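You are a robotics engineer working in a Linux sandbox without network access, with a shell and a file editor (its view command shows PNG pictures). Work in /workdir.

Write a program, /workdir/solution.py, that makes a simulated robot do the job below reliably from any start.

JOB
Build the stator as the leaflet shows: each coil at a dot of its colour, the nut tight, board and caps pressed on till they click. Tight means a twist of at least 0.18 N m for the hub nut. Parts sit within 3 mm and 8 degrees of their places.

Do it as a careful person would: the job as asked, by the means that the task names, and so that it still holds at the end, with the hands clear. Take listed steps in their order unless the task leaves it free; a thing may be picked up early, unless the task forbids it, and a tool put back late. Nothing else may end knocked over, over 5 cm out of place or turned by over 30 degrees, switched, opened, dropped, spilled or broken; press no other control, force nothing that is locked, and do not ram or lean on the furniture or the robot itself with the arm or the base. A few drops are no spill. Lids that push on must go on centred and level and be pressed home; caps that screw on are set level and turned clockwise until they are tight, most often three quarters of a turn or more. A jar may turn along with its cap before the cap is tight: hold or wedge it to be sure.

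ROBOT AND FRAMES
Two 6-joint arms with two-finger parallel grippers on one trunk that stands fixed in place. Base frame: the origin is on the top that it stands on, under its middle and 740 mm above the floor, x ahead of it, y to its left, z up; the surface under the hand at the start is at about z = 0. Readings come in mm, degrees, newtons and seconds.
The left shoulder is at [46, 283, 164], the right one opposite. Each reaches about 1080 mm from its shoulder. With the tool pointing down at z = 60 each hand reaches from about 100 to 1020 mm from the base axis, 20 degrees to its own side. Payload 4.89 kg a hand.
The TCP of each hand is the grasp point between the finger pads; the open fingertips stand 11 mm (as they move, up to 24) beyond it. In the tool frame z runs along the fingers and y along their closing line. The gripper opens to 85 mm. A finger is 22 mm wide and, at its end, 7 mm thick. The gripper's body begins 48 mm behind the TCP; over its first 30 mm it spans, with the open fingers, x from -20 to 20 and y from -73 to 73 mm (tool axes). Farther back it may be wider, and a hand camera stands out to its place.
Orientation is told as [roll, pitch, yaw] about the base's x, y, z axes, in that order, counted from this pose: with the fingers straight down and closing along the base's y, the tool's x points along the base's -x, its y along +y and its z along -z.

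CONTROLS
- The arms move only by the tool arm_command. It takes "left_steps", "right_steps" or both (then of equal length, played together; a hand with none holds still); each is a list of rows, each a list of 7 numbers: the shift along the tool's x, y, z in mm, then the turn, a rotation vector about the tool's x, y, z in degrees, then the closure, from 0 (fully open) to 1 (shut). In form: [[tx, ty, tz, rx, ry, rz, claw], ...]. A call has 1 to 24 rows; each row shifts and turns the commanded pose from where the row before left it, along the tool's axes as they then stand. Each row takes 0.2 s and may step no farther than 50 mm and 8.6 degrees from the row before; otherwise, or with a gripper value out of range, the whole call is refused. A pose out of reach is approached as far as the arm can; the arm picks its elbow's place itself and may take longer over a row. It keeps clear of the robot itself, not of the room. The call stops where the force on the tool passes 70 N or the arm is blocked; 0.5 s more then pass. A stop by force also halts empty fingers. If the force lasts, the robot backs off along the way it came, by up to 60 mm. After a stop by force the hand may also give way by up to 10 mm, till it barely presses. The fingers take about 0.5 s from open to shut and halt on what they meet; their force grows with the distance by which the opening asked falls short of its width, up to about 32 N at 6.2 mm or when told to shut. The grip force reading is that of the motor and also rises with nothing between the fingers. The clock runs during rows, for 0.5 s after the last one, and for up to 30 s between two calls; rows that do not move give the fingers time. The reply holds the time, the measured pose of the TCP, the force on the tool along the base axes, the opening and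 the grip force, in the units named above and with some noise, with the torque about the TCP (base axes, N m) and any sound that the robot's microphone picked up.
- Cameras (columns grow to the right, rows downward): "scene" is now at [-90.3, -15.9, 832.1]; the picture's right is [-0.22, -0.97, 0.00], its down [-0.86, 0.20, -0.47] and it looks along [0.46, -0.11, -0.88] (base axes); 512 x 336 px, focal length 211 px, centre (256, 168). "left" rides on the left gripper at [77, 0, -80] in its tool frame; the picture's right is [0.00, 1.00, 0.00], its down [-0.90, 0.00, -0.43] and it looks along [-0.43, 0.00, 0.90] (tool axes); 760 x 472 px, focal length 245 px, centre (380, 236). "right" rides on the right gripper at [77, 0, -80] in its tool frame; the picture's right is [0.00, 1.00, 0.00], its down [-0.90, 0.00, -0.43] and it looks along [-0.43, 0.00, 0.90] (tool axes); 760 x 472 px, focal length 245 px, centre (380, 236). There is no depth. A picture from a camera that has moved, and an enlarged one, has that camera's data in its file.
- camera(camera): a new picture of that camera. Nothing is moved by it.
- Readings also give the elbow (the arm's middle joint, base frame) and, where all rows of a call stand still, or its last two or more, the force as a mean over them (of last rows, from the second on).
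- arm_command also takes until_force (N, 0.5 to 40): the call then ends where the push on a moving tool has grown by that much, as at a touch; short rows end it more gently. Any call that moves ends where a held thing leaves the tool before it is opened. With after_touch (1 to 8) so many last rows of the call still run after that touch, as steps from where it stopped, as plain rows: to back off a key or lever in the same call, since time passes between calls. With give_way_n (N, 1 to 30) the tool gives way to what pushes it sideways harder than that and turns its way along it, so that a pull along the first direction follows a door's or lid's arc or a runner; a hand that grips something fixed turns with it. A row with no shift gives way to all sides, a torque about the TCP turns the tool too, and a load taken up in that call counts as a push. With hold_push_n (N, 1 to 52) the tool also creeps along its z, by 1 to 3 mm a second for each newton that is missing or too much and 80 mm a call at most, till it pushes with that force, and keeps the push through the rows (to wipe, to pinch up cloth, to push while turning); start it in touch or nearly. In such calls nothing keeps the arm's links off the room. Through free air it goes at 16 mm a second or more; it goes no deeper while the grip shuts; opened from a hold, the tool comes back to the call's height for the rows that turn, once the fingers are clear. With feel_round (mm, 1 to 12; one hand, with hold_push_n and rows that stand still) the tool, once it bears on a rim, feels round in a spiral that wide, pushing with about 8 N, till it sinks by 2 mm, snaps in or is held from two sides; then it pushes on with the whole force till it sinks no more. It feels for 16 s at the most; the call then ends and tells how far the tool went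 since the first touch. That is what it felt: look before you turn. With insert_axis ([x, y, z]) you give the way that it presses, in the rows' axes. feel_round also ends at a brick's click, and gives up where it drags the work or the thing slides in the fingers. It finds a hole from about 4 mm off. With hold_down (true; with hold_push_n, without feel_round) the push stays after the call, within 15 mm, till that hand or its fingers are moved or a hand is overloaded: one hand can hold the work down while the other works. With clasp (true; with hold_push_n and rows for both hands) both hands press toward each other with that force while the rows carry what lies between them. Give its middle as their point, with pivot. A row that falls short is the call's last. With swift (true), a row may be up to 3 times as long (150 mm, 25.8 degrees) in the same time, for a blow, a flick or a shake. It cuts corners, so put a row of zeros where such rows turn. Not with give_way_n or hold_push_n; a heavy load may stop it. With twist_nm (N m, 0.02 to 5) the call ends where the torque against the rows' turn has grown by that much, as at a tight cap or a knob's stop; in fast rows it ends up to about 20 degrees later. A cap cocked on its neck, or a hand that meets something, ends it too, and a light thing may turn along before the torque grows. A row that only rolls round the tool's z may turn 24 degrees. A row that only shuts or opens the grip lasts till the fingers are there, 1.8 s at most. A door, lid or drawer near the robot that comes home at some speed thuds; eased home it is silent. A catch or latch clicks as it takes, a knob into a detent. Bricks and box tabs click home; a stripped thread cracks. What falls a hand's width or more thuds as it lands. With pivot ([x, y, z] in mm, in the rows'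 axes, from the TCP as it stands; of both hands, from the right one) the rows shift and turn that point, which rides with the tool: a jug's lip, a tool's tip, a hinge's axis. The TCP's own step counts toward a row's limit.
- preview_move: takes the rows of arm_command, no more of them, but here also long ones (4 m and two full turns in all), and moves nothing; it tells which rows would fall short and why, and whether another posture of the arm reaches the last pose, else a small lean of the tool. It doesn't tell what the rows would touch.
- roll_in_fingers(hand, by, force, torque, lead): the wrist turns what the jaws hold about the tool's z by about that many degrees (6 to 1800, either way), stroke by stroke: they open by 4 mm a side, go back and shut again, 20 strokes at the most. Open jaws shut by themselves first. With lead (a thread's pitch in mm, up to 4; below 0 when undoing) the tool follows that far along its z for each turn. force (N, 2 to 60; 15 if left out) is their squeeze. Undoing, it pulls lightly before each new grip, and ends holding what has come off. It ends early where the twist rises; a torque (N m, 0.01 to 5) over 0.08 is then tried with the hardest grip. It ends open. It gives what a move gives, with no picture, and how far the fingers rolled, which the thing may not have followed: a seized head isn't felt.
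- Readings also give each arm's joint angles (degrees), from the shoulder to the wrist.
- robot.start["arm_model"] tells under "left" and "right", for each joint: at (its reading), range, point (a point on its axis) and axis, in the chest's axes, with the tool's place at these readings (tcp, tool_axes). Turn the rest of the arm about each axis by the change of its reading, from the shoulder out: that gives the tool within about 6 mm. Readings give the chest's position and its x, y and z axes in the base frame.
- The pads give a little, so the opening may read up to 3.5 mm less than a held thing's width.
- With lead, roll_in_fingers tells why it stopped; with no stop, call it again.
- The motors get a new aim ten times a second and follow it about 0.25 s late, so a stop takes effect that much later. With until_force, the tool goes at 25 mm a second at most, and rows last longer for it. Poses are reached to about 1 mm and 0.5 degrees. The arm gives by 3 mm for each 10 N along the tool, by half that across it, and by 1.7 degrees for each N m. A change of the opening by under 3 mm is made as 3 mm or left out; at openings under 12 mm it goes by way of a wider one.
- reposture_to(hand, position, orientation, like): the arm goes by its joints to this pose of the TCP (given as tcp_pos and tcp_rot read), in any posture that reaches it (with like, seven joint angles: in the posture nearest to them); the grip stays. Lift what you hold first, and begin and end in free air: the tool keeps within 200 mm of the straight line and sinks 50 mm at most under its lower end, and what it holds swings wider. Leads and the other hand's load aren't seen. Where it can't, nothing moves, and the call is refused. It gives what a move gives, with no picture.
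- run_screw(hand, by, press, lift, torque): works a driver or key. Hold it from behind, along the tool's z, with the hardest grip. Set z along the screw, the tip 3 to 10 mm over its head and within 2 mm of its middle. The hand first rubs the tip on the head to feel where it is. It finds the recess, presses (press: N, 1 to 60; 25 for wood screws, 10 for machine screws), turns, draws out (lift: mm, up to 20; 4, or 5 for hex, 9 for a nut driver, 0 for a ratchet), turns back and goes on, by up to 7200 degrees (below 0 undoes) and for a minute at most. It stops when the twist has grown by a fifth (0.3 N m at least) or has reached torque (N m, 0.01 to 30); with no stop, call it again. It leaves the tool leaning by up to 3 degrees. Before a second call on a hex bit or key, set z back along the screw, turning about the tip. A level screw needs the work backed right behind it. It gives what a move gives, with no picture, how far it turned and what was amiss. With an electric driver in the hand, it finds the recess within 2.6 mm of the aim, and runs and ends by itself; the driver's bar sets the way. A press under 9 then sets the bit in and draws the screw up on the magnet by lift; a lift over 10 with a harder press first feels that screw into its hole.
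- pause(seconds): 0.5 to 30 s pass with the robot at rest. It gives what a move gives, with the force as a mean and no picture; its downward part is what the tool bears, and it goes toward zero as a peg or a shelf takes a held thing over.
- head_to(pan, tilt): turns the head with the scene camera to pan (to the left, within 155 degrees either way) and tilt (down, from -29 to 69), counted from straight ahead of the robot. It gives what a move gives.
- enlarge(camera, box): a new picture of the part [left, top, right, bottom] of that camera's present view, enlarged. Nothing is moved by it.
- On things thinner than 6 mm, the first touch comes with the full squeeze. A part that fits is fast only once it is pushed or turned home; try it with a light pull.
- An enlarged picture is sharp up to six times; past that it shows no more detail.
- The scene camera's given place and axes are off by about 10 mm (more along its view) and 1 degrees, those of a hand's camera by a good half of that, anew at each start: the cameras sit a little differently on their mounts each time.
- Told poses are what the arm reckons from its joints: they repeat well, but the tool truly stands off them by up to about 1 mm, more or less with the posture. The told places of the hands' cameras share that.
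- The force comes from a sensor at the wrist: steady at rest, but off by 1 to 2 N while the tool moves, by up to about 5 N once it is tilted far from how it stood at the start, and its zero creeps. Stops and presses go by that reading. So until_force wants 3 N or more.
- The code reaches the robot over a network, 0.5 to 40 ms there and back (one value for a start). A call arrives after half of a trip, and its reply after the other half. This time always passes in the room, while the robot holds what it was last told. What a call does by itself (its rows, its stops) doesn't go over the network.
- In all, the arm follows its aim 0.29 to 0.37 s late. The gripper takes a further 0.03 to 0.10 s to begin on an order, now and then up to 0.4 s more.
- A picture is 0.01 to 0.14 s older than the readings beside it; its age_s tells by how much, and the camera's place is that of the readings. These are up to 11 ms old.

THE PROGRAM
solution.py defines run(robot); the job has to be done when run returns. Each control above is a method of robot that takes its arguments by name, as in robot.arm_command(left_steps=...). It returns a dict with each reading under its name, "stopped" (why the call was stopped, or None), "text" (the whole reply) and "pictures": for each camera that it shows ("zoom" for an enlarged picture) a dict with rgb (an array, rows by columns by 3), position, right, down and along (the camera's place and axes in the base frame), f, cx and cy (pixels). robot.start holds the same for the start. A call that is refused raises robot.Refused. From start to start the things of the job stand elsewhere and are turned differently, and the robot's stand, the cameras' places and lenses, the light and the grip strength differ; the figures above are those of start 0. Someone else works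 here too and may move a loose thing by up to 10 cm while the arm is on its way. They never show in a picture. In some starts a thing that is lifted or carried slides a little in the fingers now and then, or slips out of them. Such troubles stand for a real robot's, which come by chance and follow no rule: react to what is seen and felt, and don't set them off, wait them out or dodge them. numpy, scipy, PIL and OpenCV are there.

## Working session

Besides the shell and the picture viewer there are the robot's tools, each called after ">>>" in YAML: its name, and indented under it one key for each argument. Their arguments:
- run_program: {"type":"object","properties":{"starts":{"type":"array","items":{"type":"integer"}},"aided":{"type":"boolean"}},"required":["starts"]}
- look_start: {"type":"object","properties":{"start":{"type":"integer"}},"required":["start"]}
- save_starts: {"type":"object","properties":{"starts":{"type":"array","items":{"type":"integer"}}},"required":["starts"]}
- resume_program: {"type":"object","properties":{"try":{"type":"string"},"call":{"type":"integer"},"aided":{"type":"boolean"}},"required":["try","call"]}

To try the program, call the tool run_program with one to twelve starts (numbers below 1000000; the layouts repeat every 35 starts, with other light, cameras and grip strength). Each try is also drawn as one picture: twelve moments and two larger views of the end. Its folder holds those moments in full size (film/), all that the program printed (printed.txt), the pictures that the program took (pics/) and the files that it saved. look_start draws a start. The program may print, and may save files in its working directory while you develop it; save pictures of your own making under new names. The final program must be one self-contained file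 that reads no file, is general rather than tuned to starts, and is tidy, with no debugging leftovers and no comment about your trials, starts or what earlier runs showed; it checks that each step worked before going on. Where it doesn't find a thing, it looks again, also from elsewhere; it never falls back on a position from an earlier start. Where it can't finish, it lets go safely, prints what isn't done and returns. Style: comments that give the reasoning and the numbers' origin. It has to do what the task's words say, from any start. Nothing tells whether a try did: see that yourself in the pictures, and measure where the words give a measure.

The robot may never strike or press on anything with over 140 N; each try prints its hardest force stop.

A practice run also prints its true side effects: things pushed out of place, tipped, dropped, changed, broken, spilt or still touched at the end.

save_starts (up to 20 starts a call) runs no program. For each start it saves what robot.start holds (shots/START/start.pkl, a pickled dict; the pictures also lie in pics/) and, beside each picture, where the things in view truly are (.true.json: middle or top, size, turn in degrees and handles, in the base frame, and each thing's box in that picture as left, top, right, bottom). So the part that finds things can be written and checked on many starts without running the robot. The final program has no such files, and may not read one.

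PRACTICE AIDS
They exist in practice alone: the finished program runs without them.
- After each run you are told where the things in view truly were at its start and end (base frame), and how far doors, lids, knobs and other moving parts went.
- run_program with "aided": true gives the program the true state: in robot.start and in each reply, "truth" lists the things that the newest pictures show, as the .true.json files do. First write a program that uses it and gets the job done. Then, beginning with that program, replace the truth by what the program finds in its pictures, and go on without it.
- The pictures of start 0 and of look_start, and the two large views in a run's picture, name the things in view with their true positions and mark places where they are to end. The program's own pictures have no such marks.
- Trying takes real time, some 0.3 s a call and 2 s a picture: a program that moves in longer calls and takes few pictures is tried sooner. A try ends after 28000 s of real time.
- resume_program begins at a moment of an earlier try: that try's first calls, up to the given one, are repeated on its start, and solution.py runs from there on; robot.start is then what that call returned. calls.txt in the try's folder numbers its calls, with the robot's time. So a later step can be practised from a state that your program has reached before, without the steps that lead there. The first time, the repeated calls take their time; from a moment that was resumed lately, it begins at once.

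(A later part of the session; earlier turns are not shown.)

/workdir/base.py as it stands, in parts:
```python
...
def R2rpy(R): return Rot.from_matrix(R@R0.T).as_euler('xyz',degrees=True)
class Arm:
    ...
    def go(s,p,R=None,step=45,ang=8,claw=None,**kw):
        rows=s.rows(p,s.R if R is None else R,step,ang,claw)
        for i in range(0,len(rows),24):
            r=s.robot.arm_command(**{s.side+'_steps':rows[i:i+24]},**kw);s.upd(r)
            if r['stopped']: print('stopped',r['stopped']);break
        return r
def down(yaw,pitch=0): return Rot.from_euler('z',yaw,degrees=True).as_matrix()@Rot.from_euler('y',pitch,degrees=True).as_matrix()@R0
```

View /workdir/v/leaf.png

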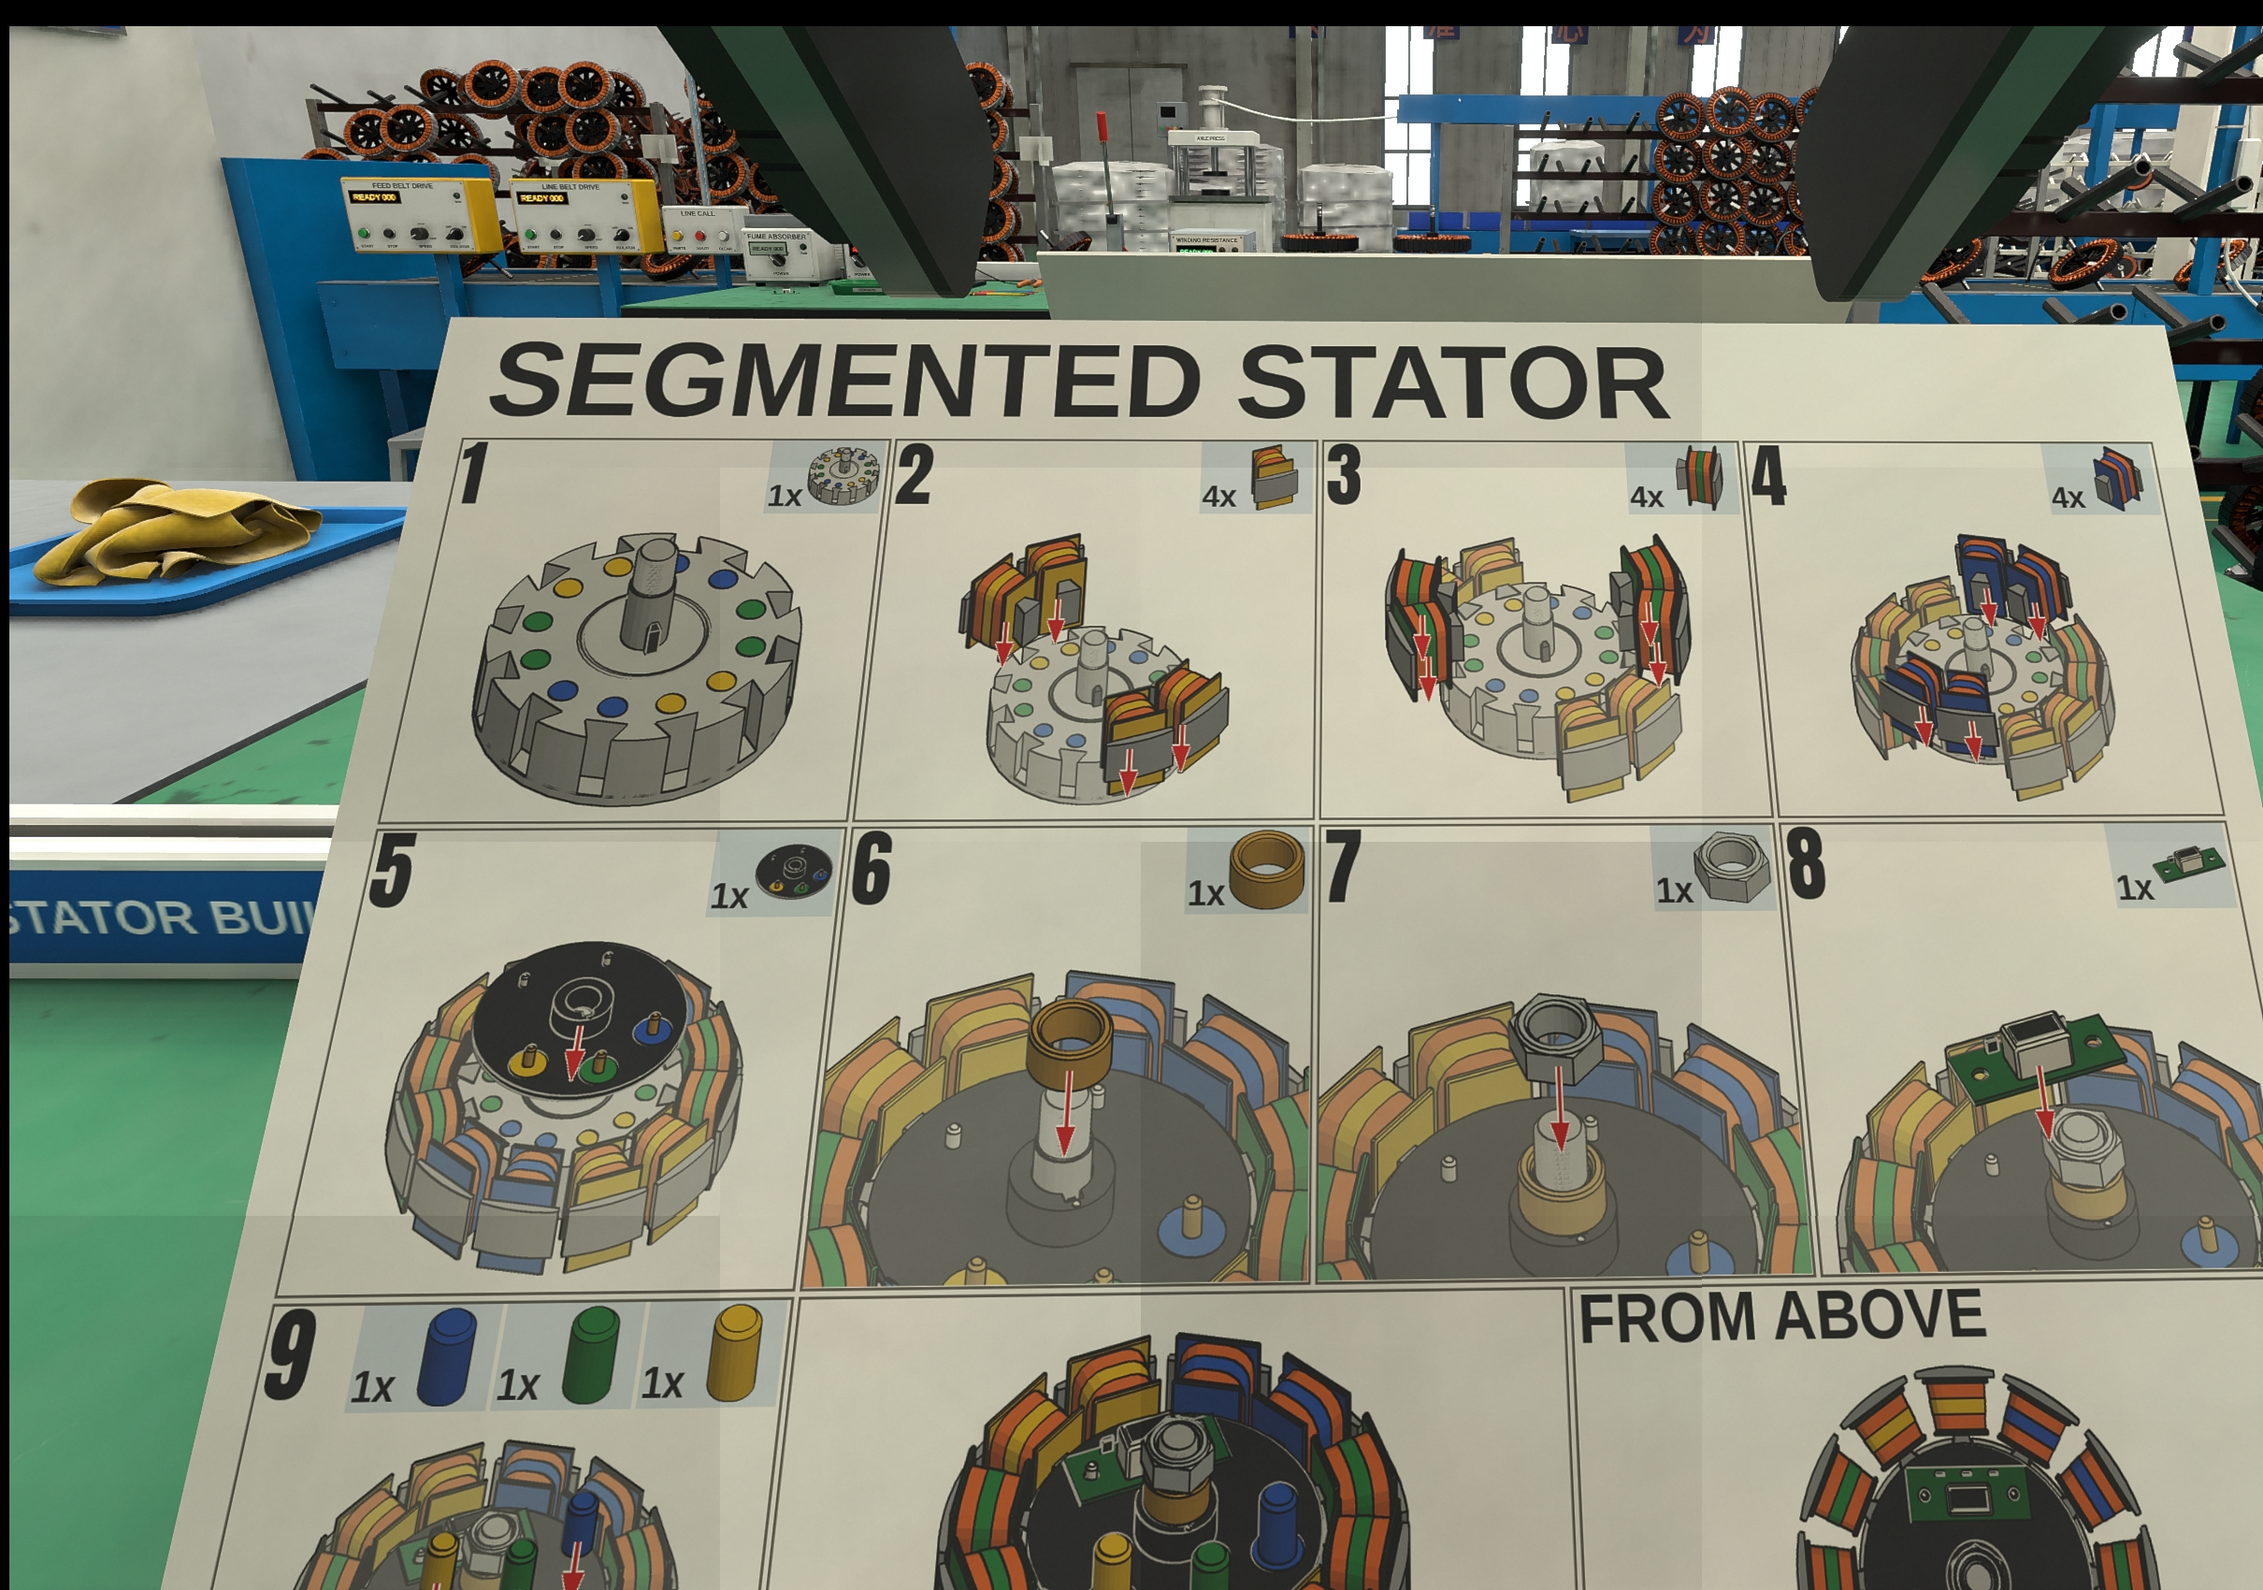

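View /workdir/runs/005_start0/pics/022_right.png

```text
The path /workdir/runs/005_start0/pics/022_right.png does not exist. Please provide a valid path.
```

View /workdir/runs/005_start0/pics/023_right.png

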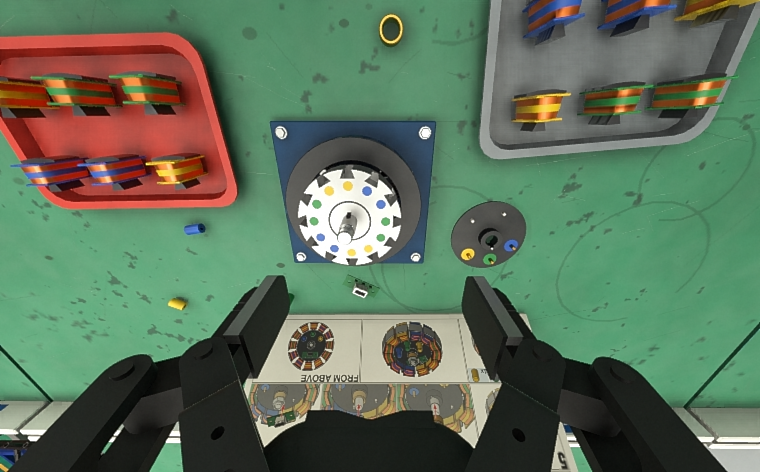

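```bash
cd /workdir; cat >> base.py <<'E'
def proj(pic,P):
    d=np.asarray(P,float)-pic['position']
    z=d@pic['along']
    return np.stack([pic['cx']+pic['f']*(d@pic['right'])/z,pic['cy']+pic['f']*(d@pic['down'])/z],-1)
CAM=np.array([77.,0,-80]);CAL=np.array([-.43,0,.903]);CDN=np.array([-.903,0,-.43])
def campose(arm):
    return dict(position=arm.p+arm.R@CAM,along=arm.R@CAL,down=arm.R@CDN,right=arm.R@np.array([0,1.,0]),f=244.9,cx=380,cy=236)
SAVED={}
def zoom(arm,P,size,name):
    c=campose(arm);u=proj(c,P);h=max(39.4,c['f']*size/2/((np.array(P)-c['position'])@c['along']));w=h*760/472
    u=[np.clip(u[0],w,760-w),np.clip(u[1],h,472-h)]
    r=arm.robot.enlarge(camera=arm.side,box=[int(round(x)) for x in (u[0]-w,u[1]-h,u[0]+w,u[1]+h)])
    p=r['pictures']['zoom'];p['tcp']=np.array(r[arm.side+'_tcp_pos']);p['rot']=np.array(r[arm.side+'_tcp_rot'])
    SAVED[name]=p
    cv2.imwrite(f'z_{name}.png',p['rgb'][:,:,::-1])
    pickle.dump(SAVED,open('saved.pkl','wb'))
    return p
def viewpose(P,yaw,pitch,dist,row=150):
    R=down(yaw,pitch);d=CAL+CDN*(row-236)/244.9;d/=np.linalg.norm(d)
    return np.array(P,float)-R@(CAM+d*dist),R
E
cat base.py > solution.py; cat >> solution.py <<'E'
def run(robot):
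    R=Arm(robot,'right')
    r=R.go([450,-200,330],down(0))
    r=R.go([480,-100,260],down(0,-40))
    robot.camera(camera='right')
    zoom(R,[640,-70,45],110,'leaf1');zoom(R,[630,-180,45],110,'leaf2');zoom(R,[640,40,45],110,'leaf3')
    r=R.go([450,-200,330],down(0))
    H=[344,-141,70]
    for k,(yaw,pitch,d) in enumerate([(0,0,170),(0,-30,200),(60,-30,200),(120,-30,200),(120,0,170),(60,0,170),(-60,0,170)]):
        p,Q=viewpose(H,yaw,pitch,d,130); R.go(p,Q); zoom(R,H,120,f'hub{k}'); zoom(R,[344,-141,90],50,f'shaft{k}')
    def views(name,P,size,L):
        for k,(yaw,pitch,d) in enumerate(L):
            p,Q=viewpose(P,yaw,pitch,d,130)
            if k==0:
                R.go([*R.p[:2],220]);R.go([*p[:2],220],Q)
            R.go(p,Q); print(name,k,R.p);zoom(R,P,size,f'{name}{k}')
    views('coil',[308,-331,28],70,[(0,0,170),(0,-35,190),(90,-35,190),(90,0,170),(150,-35,190)])
    views('cap',[390,-359,7],40,[(0,0,170),(90,-35,170)])
    views('ycap',[519,-428,7],40,[(0,0,150),(63,-35,150)])
    views('gcap',[508,-251,10],40,[(0,0,150)])
    views('nut',[618,-363,5],40,[(0,0,150),(0,-25,150)])
    views('board',[487,-138,5],50,[(0,0,160),(90,-35,170)])
    views('plate',[401,38,5],105,[(45,0,170),(90,-35,190)])
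    views('spacer',[180,-100,5],40,[(90,0,170)])
E
```

```text
(no output)
```

>>> run_program:
  starts: [0]

```text
start 0: the program crashed; ended at 3 s after 4 calls; force stops 0; side effects: none; picture: runs/006_start0/film.png
truly, at the start (base frame, mm): yellow coil segment middle [163.0, 179.0, 28.0], turned -178.0 degrees; yellow coil segment middle [308.0, -331.0, 28.0], turned -177.0 degrees; green coil segment middle [243.0, 116.0, 28.0], turned -175.0 degrees; green coil segment middle [236.0, -402.0, 28.0], turned 179.0 degrees; blue coil segment middle [175.0, 39.0, 28.0], turned -172.0 degrees; blue coil segment middle [311.0, -471.0, 28.0], turned -178.0 degrees; yellow coil segment middle [249.0, 46.0, 28.0], turned -176.0 degrees; green coil segment middle [237.0, 185.0, 28.0], turned -173.0 degrees; green coil segment middle [235.0, -332.0, 28.0], turned -179.0 degrees; blue coil segment middle [169.0, 109.0, 28.0], turned -177.0 degrees; blue coil segment middle [310.0, -400.0, 28.0], turned -176.0 degrees; terminal plate middle [401.0, 38.0, 7.0], turned 14.0 degrees; hall board middle [487.0, -138.0, 7.0], turned -28.0 degrees; yellow terminal cap middle [519.0, -428.0, 7.0], turned 63.0 degrees; green terminal cap middle [508.0, -251.0, 11.0], turned -66.0 degrees; blue terminal cap middle [390.0, -359.0, 7.0], turned 99.0 degrees
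truly, at the end (base frame, mm): yellow coil segment middle [163.0, 179.0, 28.0], turned -178.0 degrees; yellow coil segment middle [308.0, -331.0, 28.0], turned -177.0 degrees; green coil segment middle [243.0, 116.0, 28.0], turned -175.0 degrees; green coil segment middle [236.0, -402.0, 28.0], turned 179.0 degrees; blue coil segment middle [175.0, 39.0, 28.0], turned -172.0 degrees; blue coil segment middle [311.0, -471.0, 28.0], turned -178.0 degrees; yellow coil segment middle [249.0, 46.0, 28.0], turned -176.0 degrees; yellow coil segment middle [237.0, -472.0, 28.0], turned 178.0 degrees; green coil segment middle [237.0, 185.0, 28.0], turned -173.0 degrees; green coil segment middle [235.0, -332.0, 28.0], turned -179.0 degrees; blue coil segment middle [169.0, 109.0, 28.0], turned -177.0 degrees; blue coil segment middle [310.0, -400.0, 28.0], turned -176.0 degrees; terminal plate middle [401.0, 38.0, 7.0], turned 14.0 degrees; hall board middle [487.0, -138.0, 7.0], turned -28.0 degrees; yellow terminal cap middle [519.0, -428.0, 7.0], turned 63.0 degrees; green terminal cap middle [508.0, -251.0, 11.0], turned -66.0 degrees
Traceback (most recent call last):
  File "solution.py", line 52, in run
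    zoom(R,[640,-70,45],110,'leaf1');zoom(R,[630,-180,45],110,'leaf2');zoom(R,[640,40,45],110,'leaf3')
    ~~~~^^^^^^^^^^^^^^^^^^^^^^^^^^^^
  File "solution.py", line 39, in zoom
    p=r['pictures']['zoom'];p['tcp']=np.array(r[arm.side+'_tcp_pos']);p['rot']=np.array(r[arm.side+'_tcp_rot'])
                                              ~^^^^^^^^^^^^^^^^^^^^^
KeyError: 'right_tcp_pos'
```

```bash
cd /workdir; sed -i "s/p\['tcp'\]=np.array(r\[arm.side+'_tcp_pos'\]);p\['rot'\]=np.array(r\[arm.side+'_tcp_rot'\])/p['tcp']=arm.p.copy();p['R']=arm.R.copy()/" base.py solution.py
```

```text
(no output)
```

>>> run_program:
  starts: [0]
  aided: true

```text
start 0: the program ran to its end; ended at 85 s after 78 calls; force stops 1, the hardest at 94 N; side effects: none; picture: runs/007_start0/film.png
truly, at the start (base frame, mm): yellow coil segment middle [163.0, 179.0, 28.0], turned -178.0 degrees; yellow coil segment middle [308.0, -331.0, 28.0], turned -177.0 degrees; green coil segment middle [243.0, 116.0, 28.0], turned -175.0 degrees; green coil segment middle [236.0, -402.0, 28.0], turned 179.0 degrees; blue coil segment middle [175.0, 39.0, 28.0], turned -172.0 degrees; blue coil segment middle [311.0, -471.0, 28.0], turned -178.0 degrees; yellow coil segment middle [249.0, 46.0, 28.0], turned -176.0 degrees; green coil segment middle [237.0, 185.0, 28.0], turned -173.0 degrees; green coil segment middle [235.0, -332.0, 28.0], turned -179.0 degrees; blue coil segment middle [169.0, 109.0, 28.0], turned -177.0 degrees; blue coil segment middle [310.0, -400.0, 28.0], turned -176.0 degrees; terminal plate middle [401.0, 38.0, 7.0], turned 14.0 degrees; hall board middle [487.0, -138.0, 7.0], turned -28.0 degrees; yellow terminal cap middle [519.0, -428.0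, 7.0], turned 63.0 degrees; green terminal cap middle [508.0, -251.0, 11.0], turned -66.0 degrees; blue terminal cap middle [390.0, -359.0, 7.0], turned 99.0 degrees
truly, at the end (base frame, mm): yellow coil segment middle [163.0, 179.0, 28.0], turned -178.0 degrees; yellow coil segment middle [308.0, -331.0, 28.0], turned -177.0 degrees; green coil segment middle [243.0, 116.0, 28.0], turned -175.0 degrees; green coil segment middle [236.0, -402.0, 28.0], turned 179.0 degrees; blue coil segment middle [175.0, 39.0, 28.0], turned -172.0 degrees; blue coil segment middle [311.0, -471.0, 28.0], turned -178.0 degrees; yellow coil segment middle [249.0, 46.0, 28.0], turned -176.0 degrees; yellow coil segment middle [237.0, -472.0, 28.0], turned 178.0 degrees; green coil segment middle [237.0, 185.0, 28.0], turned -173.0 degrees; green coil segment middle [235.0, -332.0, 28.0], turned -179.0 degrees; blue coil segment middle [169.0, 109.0, 28.0], turned -177.0 degrees; blue coil segment middle [310.0, -400.0, 28.0], turned -176.0 degrees; terminal plate middle [401.0, 38.0, 7.0], turned 14.0 degrees; brass spacer middle [180.0, -100.0, 6.0], turned -165.0 degrees; hall board middle [487.0, -138.0, 7.0], turned -28.0 degrees; green terminal cap middle [508.0, -251.0, 11.0], turned -66.0 degrees
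coil 0 [ 378.5 -332.   117.7]
coil 1 [ 320.3 -331.1  149.2]
coil 2 [ 320.3 -331.3  149. ]
coil 3 [ 307.5 -260.5  118.1]
coil 4 [ 312.8 -333.8  158.3]
cap 0 [ 460.4 -359.2   97.1]
cap 1 [ 390.  -352.3  121.1]
ycap 0 [ 590.5 -428.1   76.6]
ycap 1 [ 528.  -410.9  105.9]
gcap 0 [ 578.7 -251.3   92.6]
stopped stopped in row 4 (right hand): the force on the tool passed its limit at 94 N (the readings are from after the stop); the commanded pose is now the measured one
nut 0 [ 692.  -362.3  141.5]
nut 1 [ 653.6 -363.6  102.4]
board 0 [ 558.5 -137.6   85.3]
board 1 [ 486.5 -131.4  119.6]
plate 0 [451.4  89.3  94.8]
plate 1 [400.4  32.  134.9]
spacer 0 [179.  -29.8  95. ]
```

```bash
cd /workdir; cat > mont.py <<'E'
import sys,cv2,numpy as np
# mont.py out cols scale crop(0/1) files...
out,cols,sc,crop=sys.argv[1],int(sys.argv[2]),float(sys.argv[3]),int(sys.argv[4])
ims=[]
for f in sys.argv[5:]:
    im=cv2.imread(f)
    if im is None: print('missing',f); continue
    if crop:
        h,w=im.shape[:2]; c=min(w,int(h*1.15)); im=im[:,(w-c)//2:(w+c)//2]
    im=cv2.resize(im,None,fx=sc,fy=sc,interpolation=cv2.INTER_AREA if sc<1 else cv2.INTER_CUBIC)
    cv2.putText(im,f.split('/')[-1][:-4],(4,16),0,.5,(255,0,255),2)
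    ims.append(im)
H=max(i.shape[0] for i in ims);W=max(i.shape[1] for i in ims)
rows=(len(ims)+cols-1)//cols
o=np.zeros((rows*H,cols*W,3),np.uint8)
for k,i in enumerate(ims): o[k//cols*H:k//cols*H+i.shape[0],k%cols*W:k%cols*W+i.shape[1]]=i
cv2.imwrite('/workdir/v/'+out+'.png',o)
E
cd runs/007_start0; ls . film | tr '\n' ' '; python3 ../../mont.py a 3 1 1 z_hub0.png z_hub1.png z_hub3.png z_shaft0.png z_shaft1.png z_shaft3.png; python3 ../../mont.py b 3 1 1 z_coil*.png z_leaf2.png;  python3 ../../mont.py c 4 .8 1 z_cap*.png z_ycap1.png z_gcap0.png z_nut*.png z_board*.png z_plate*.png z_spacer0.png z_leaf1.png; sed -n 58,68p calls.txt
```

```text
.: calls.txt film film.png pics printed.txt saved.pkl solution.py z_board0.png z_board1.png z_cap0.png z_cap1.png z_coil0.png z_coil1.png z_coil2.png z_coil3.png z_coil4.png z_gcap0.png z_hub0.png z_hub1.png z_hub2.png z_hub3.png z_hub4.png z_hub5.png z_hub6.png z_leaf1.png z_leaf2.png z_leaf3.png z_nut0.png z_nut1.png z_plate0.png z_plate1.png z_shaft0.png z_shaft1.png z_shaft2.png z_shaft3.png z_shaft4.png z_shaft5.png z_shaft6.png z_spacer0.png z_ycap0.png z_ycap1.png  film: 00_0s.png 01_5s.png 02_18s.png 03_23s.png 04_28s.png 05_35s.png 06_47s.png 07_54s.png 08_59s.png 09_65s.png 10_80s.png 11_85s.png 58 62.3 s arm_command
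59 63.7 s arm_command
60 63.7 s enlarge
61 65.2 s arm_command
62 65.2 s enlarge
63 66.6 s arm_command
64 68.5 s arm_command
65 70.0 s arm_command
66 70.1 s enlarge
67 73.2 s arm_command
68 73.3 s enlarge
```

View /workdir/v/a.png

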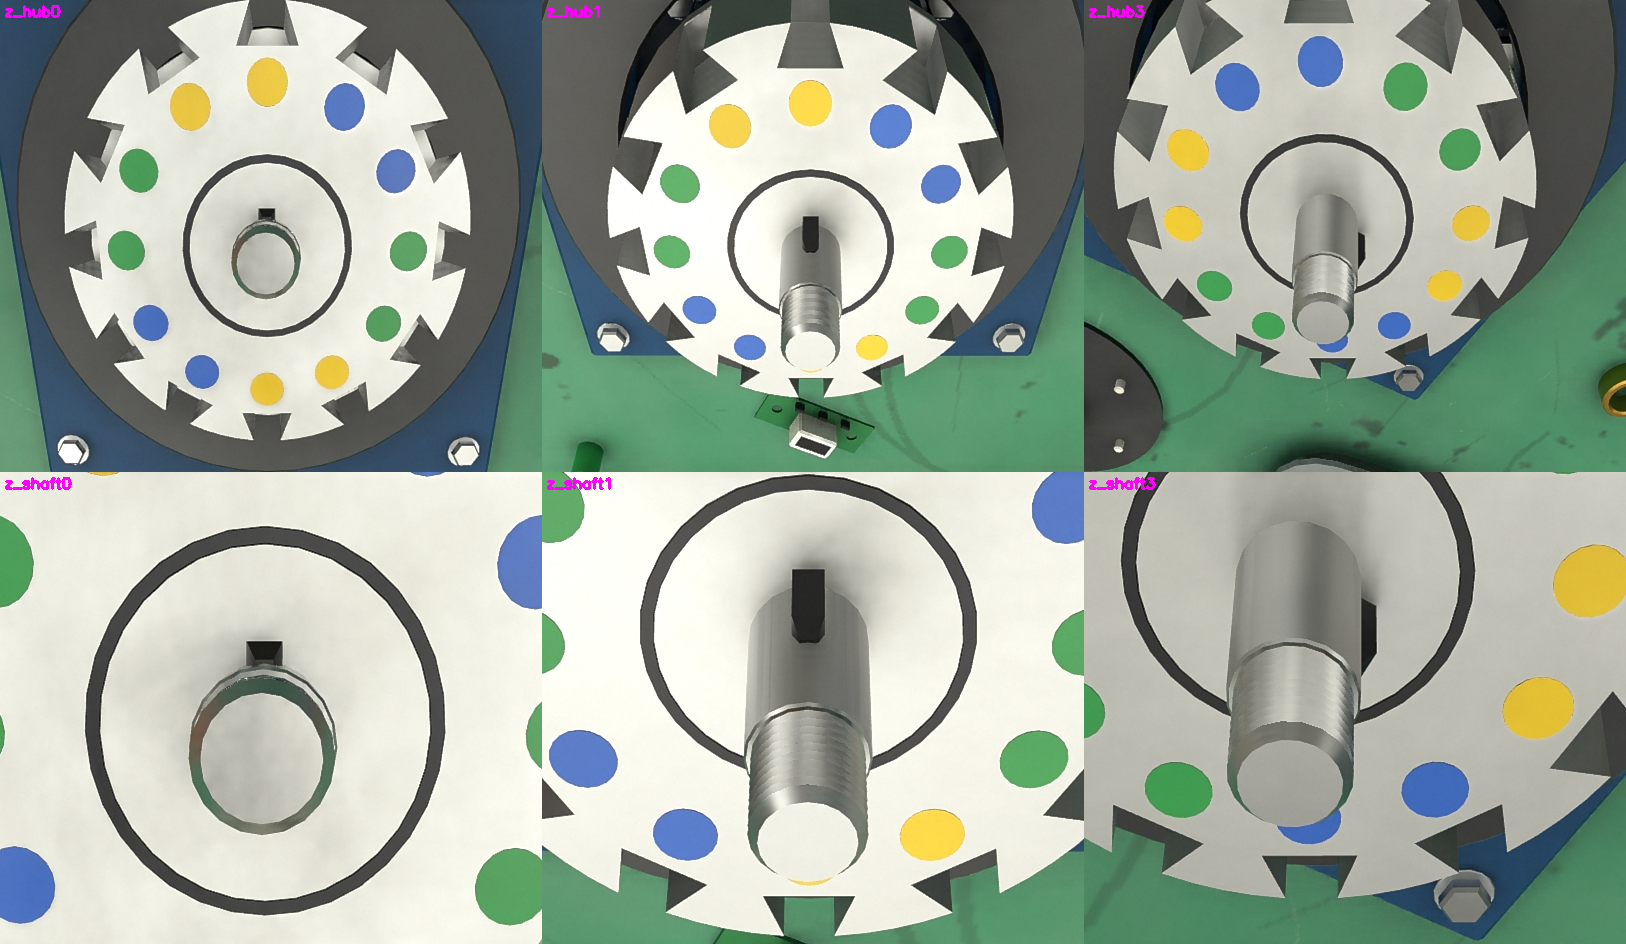

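View /workdir/v/b.png

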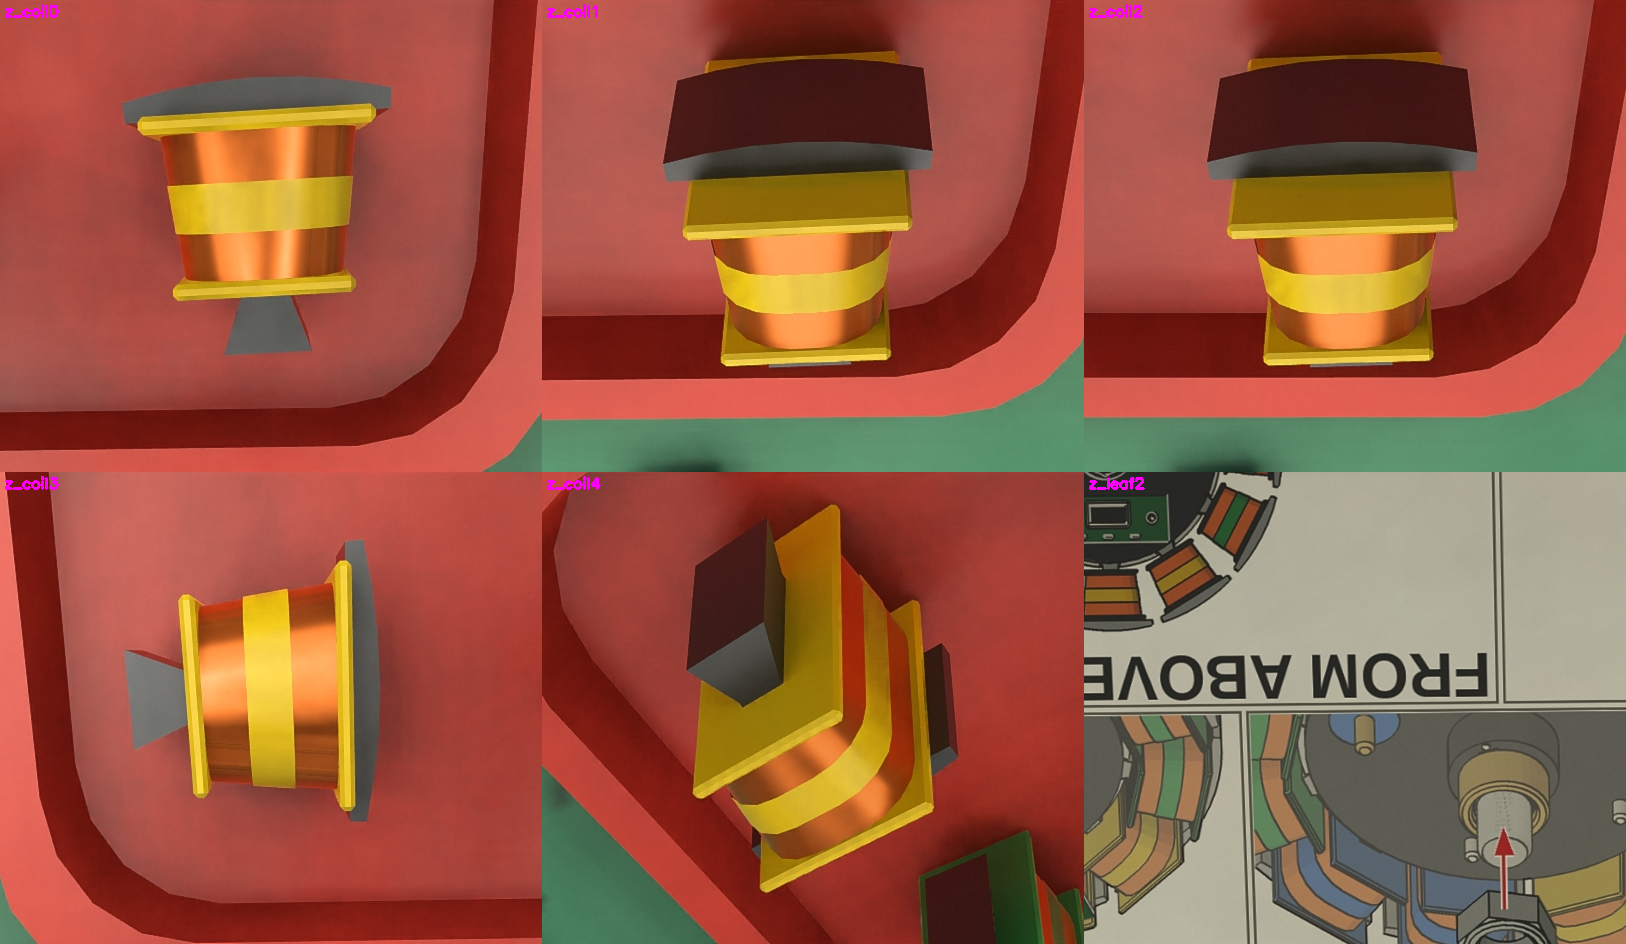

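View /workdir/v/c.png

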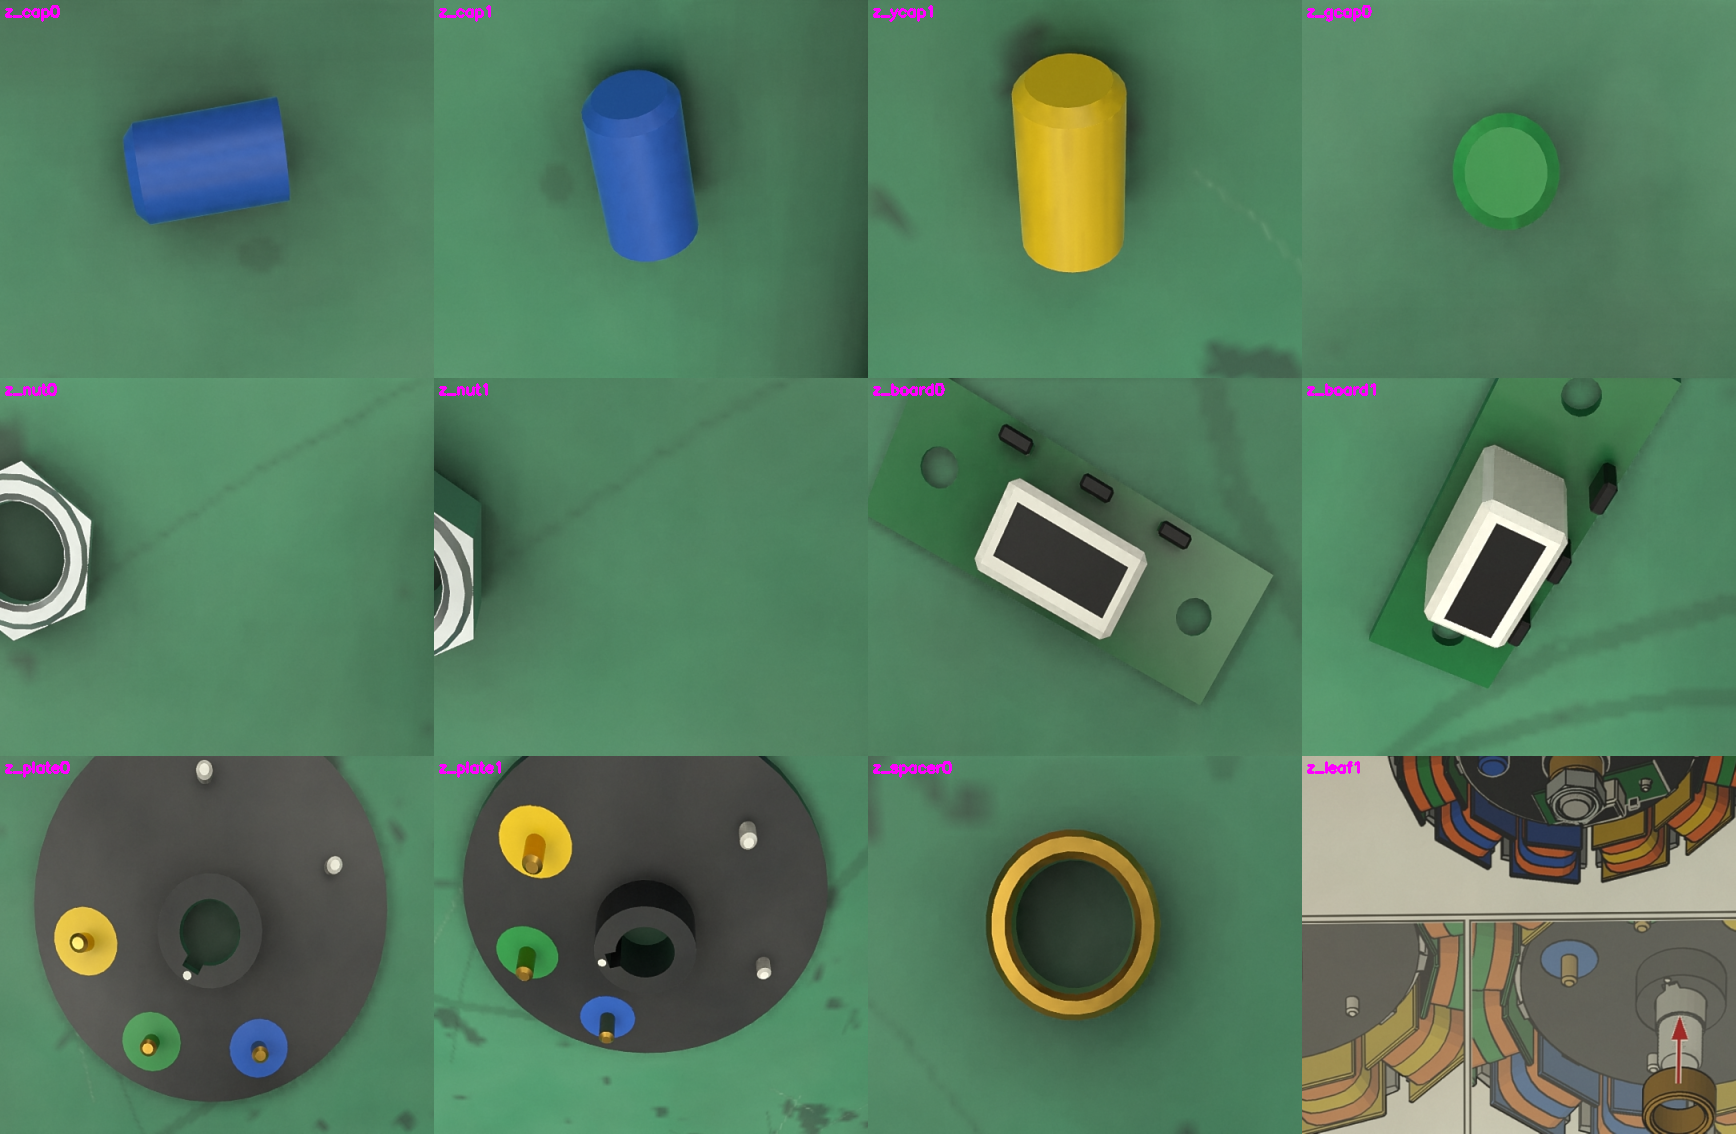

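```bash
cd /workdir; cat > cal0.py <<'E'
import pickle,numpy as np,cv2
from scipy.optimize import least_squares
from scipy.spatial.transform import Rotation as Rot
S=pickle.load(open('runs/007_start0/saved.pkl','rb'))
def dots(p):
    im=p['rgb'].astype(np.float32)
    hsv=cv2.cvtColor(p['rgb'],cv2.COLOR_RGB2HSV)
    sat=(im.max(2)-im.min(2))/(im.max(2)+1)
    m=((sat>0.25)&(im.max(2)>100)).astype(np.uint8)
    n,l,st,c=cv2.connectedComponentsWithStats(m)
    o=[]
    for i in range(1,n):
        if 300<st[i,4]<3000:
            cn=max(cv2.findContours((l==i).astype(np.uint8),0,1)[0],key=len)
            e=cv2.fitEllipse(cn)
            a=np.pi*(e[1][0]+1)*(e[1][1]+1)/4
            if abs(st[i,4]/a-1)<.04 and e[1][0]/e[1][1]>.6: o.append((c[i],np.sqrt(st[i,4]/np.pi),hsv[int(c[i][1]),int(c[i][0])]))
    return o
def cam(p,q):
    R=p['R'];dR=R@Rot.from_rotvec(np.radians(q[3:6])).as_matrix()@R.T
    c=dict(p);c['position']=p['position']+R@q[:3]
    for k in('right','down','along'): c[k]=dR@p[k]
    if len(q)>6: c['f']=p['f']*(1+q[6]/100)
    return c
def proj(pic,P):
    d=np.asarray(P,float)-pic['position'];z=d@pic['along']
    return np.stack([pic['cx']+pic['f']*(d@pic['right'])/z,pic['cy']+pic['f']*(d@pic['down'])/z],-1)-0.5
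def ray(p,u): 
    u=np.asarray(u,float)+.5
    d=p['along']+np.multiply.outer((u[...,0]-p['cx'])/p['f'],p['right'])+np.multiply.outer((u[...,1]-p['cy'])/p['f'],p['down']);return d
def onz(p,u,z):
    d=ray(p,u);return p['position']+d*((z-p['position'][2])/d[...,2])[...,None]
if __name__=='__main__':
  obs=[]
  for k in range(7):
    p=S[f'hub{k}'];D=dots(p);P=np.array([onz(p,d[0],66) for d in D])
    A=np.c_[2*P[:,:2],np.ones(len(P))];s=np.linalg.lstsq(A,(P[:,:2]**2).sum(1),rcond=None)[0]
    a=np.degrees(np.arctan2(P[:,1]-s[1],P[:,0]-s[0]))
    print(k,len(D),s[:2].round(1),np.sqrt(s[2]+s[0]**2+s[1]**2).round(2),np.sort(a).round(0),p['R'].T@(p['position']-p['tcp']))
    for d,x in zip(D,a): obs.append((p,d[0],round(x/30),k))
  for nq in (6,7):
    def res(v):
        o=[]
        for p,u,j,k in obs:
            a=np.radians(v[3]+30*j)
            o+=list(proj(cam(p,v[5:]),[v[0]+v[4]*np.cos(a),v[1]+v[4]*np.sin(a),v[2]])-u)
        return np.r_[o,v[5:8]/50,v[8:11]/5]
    r=least_squares(res,np.r_[344,-141,66,0,35,np.zeros(nq)])
    print(r.x.round(3),r.fun.std())
    e=r.fun[:-6].reshape(-1,2);kk=np.array([o[3] for o in obs])
    for k in range(7): print(k,e[kk==k].mean(0).round(2),e[kk==k].std(0).round(2))
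    print(np.sqrt(np.diag(np.linalg.inv(r.jac.T@r.jac))).round(2))
    if nq==6: np.save('q0.npy',r.x)
E
python3 cal0.py; python3 -c "
import pickle,numpy as np
from base import *
S=pickle.load(open('runs/007_start0/saved.pkl','rb'))
for k in ['coil1','coil2','coil3','hub1','hub2']: print(k,S[k]['tcp'],R2rpy(S[k]['R']).round(1))
"; sed -n 36,46p runs/007_start0/calls.txt
```

```text
0 13 [ 363.7 -110.5] 54.76 [-165. -149. -133. -118. -103.  -87.  -72.  -55.  -38.    8.   64.  160.
  179.] [ 76.23933583  -0.5392191  -79.76623919]
1 11 [ 351.8 -141.8] 36.98 [-180. -150. -120.  -90.  -60.  -30.   30.   60.   90.  120.  150.] [ 76.00230436  -0.33958896 -80.27480558]
2 11 [ 352.7 -138.9] 37.0 [-150. -120.  -90.  -60.  -30.   -0.   30.   90.  120.  150.  180.] [ 75.91321473  -0.52324718 -79.70194503]
3 11 [ 350.4 -137.1] 37.05 [-150. -120.  -90.  -60.  -30.    0.   30.   60.   90.  150.  180.] [ 76.30392383  -0.34343095 -80.10220511]
4 13 [ 368.  -109.9] 54.12 [-166. -150. -134. -119. -103.  -87.  -71.  -55.  -36.   28.   63.  157.
  177.] [ 76.10847569  -0.66518313 -79.93295603]
5 12 [ 350.9 -142.2] 37.08 [-150. -120.  -90.  -60.  -30.   -0.   30.   60.   90.  120.  150.  180.] [ 75.81118498  -0.15566602 -80.        ]
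6 12 [ 347.3 -139.9] 37.09 [-180. -150. -120.  -90.  -60.  -30.   -0.   30.   60.   90.  120.  150.] [ 76.03447157  -0.51392008 -79.89840436]
[ 345.486 -136.45    40.051   20.896   14.341  -30.75    -2.232  143.769
   -7.265   25.43   -20.051] 43.567584916023215
0 [-58.39  -7.52] [61.23 62.78]
1 [13.41 -6.64] [13.66  3.99]
2 [15.18  7.12] [14.77  3.46]
3 [-29.65  -0.93] [15.14  3.83]
4 [ 34.58 -14.26] [68.98 59.19]
5 [ 4.19 40.68] [11.13  6.51]
6 [ 22.62 -16.41] [9.56 6.95]
[0.03 0.02 0.19 0.34 0.06 0.19 0.07 0.43 0.11 0.18 0.33]
[ 344.536 -138.022   44.42    27.494    9.166  -29.783   -1.693  133.958
   -4.704   32.448  -27.438   81.509] 43.36124098110798
0 [-57.51  -5.21] [59.91 63.32]
1 [ 8.51 -3.96] [10.6   5.28]
2 [25.15  6.55] [11.82  5.74]
3 [-35.59  -3.01] [13.48  7.54]
4 [ 33.58 -10.19] [68.37 59.57]
5 [ 3.3  34.38] [12.5   6.73]
6 [ 24.47 -17.51] [11.24  7.46]
[0.02 0.02 0.25 0.33 0.06 0.23 0.05 0.61 0.09 0.21 0.34 1.64]
coil1 [ 320.3 -331.1  149.2] [ -0.4 -27.3   0.2]
coil2 [ 320.3 -331.3  149. ] [  0.1 -27.4   1. ]
coil3 [ 307.5 -260.5  118.1] [ 0.1  0.1 90.2]
hub1 [ 343.9 -141.5  209.3] [  0.4 -29.9   0. ]
hub2 [ 344.9 -140.1  208.7] [ -0.4 -30.2  60.3]
36 29.2 s enlarge
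37 32.4 s arm_command
38 32.4 s enlarge
39 35.0 s arm_command
40 35.0 s enlarge
41 36.1 s arm_command
42 40.7 s arm_command
43 42.0 s arm_command
44 42.0 s enlarge
45 45.2 s arm_command
46 45.2 s enlarge
```

```bash
cd /workdir; sed -i "s/    A=np.c_\[2\*P/    ok=np.linalg.norm(P[:,:2]-[350,-140],axis=1)<50;P=P[ok];D=[d for d,o in zip(D,ok) if o]\n    A=np.c_[2*P/" cal0.py; python3 cal0.py | tail -22
```

```text
[ 3.49858e+02 -1.39938e+02  7.31200e+01  1.89000e-01  3.70990e+01
 -2.48000e-01  2.95200e+00 -7.16100e+00  2.79000e-01 -3.91000e-01
 -2.86000e-01] 0.3725544407989217
0 [-0.16  0.07] [0.04 0.11]
1 [-0.15  0.78] [0.14 0.14]
2 [-0.01 -0.61] [0.3  0.11]
3 [ 0.18 -0.13] [0.12 0.2 ]
4 [0.04 0.53] [0.1  0.19]
5 [-0.14 -0.13] [0.1  0.12]
6 [ 0.25 -0.54] [0.08 0.07]
[0.07 0.06 0.23 0.44 0.42 0.66 0.37 2.16 0.11 0.2  0.43]
[ 3.49876e+02 -1.39936e+02  7.31270e+01  1.67000e-01  3.72140e+01
 -2.27000e-01  2.95300e+00 -7.13000e+00  2.77000e-01 -4.88000e-01
 -2.66000e-01 -4.41000e-01] 0.36809445600392027
0 [-0.17  0.07] [0.09 0.13]
1 [-0.15  0.77] [0.1  0.13]
2 [-0.03 -0.59] [0.27 0.15]
3 [ 0.19 -0.13] [0.12 0.16]
4 [0.04 0.53] [0.14 0.16]
5 [-0.13 -0.11] [0.13 0.12]
6 [ 0.24 -0.54] [0.09 0.11]
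[0.08 0.06 0.23 0.44 0.45 0.66 0.37 2.16 0.11 0.24 0.43 0.59]
```

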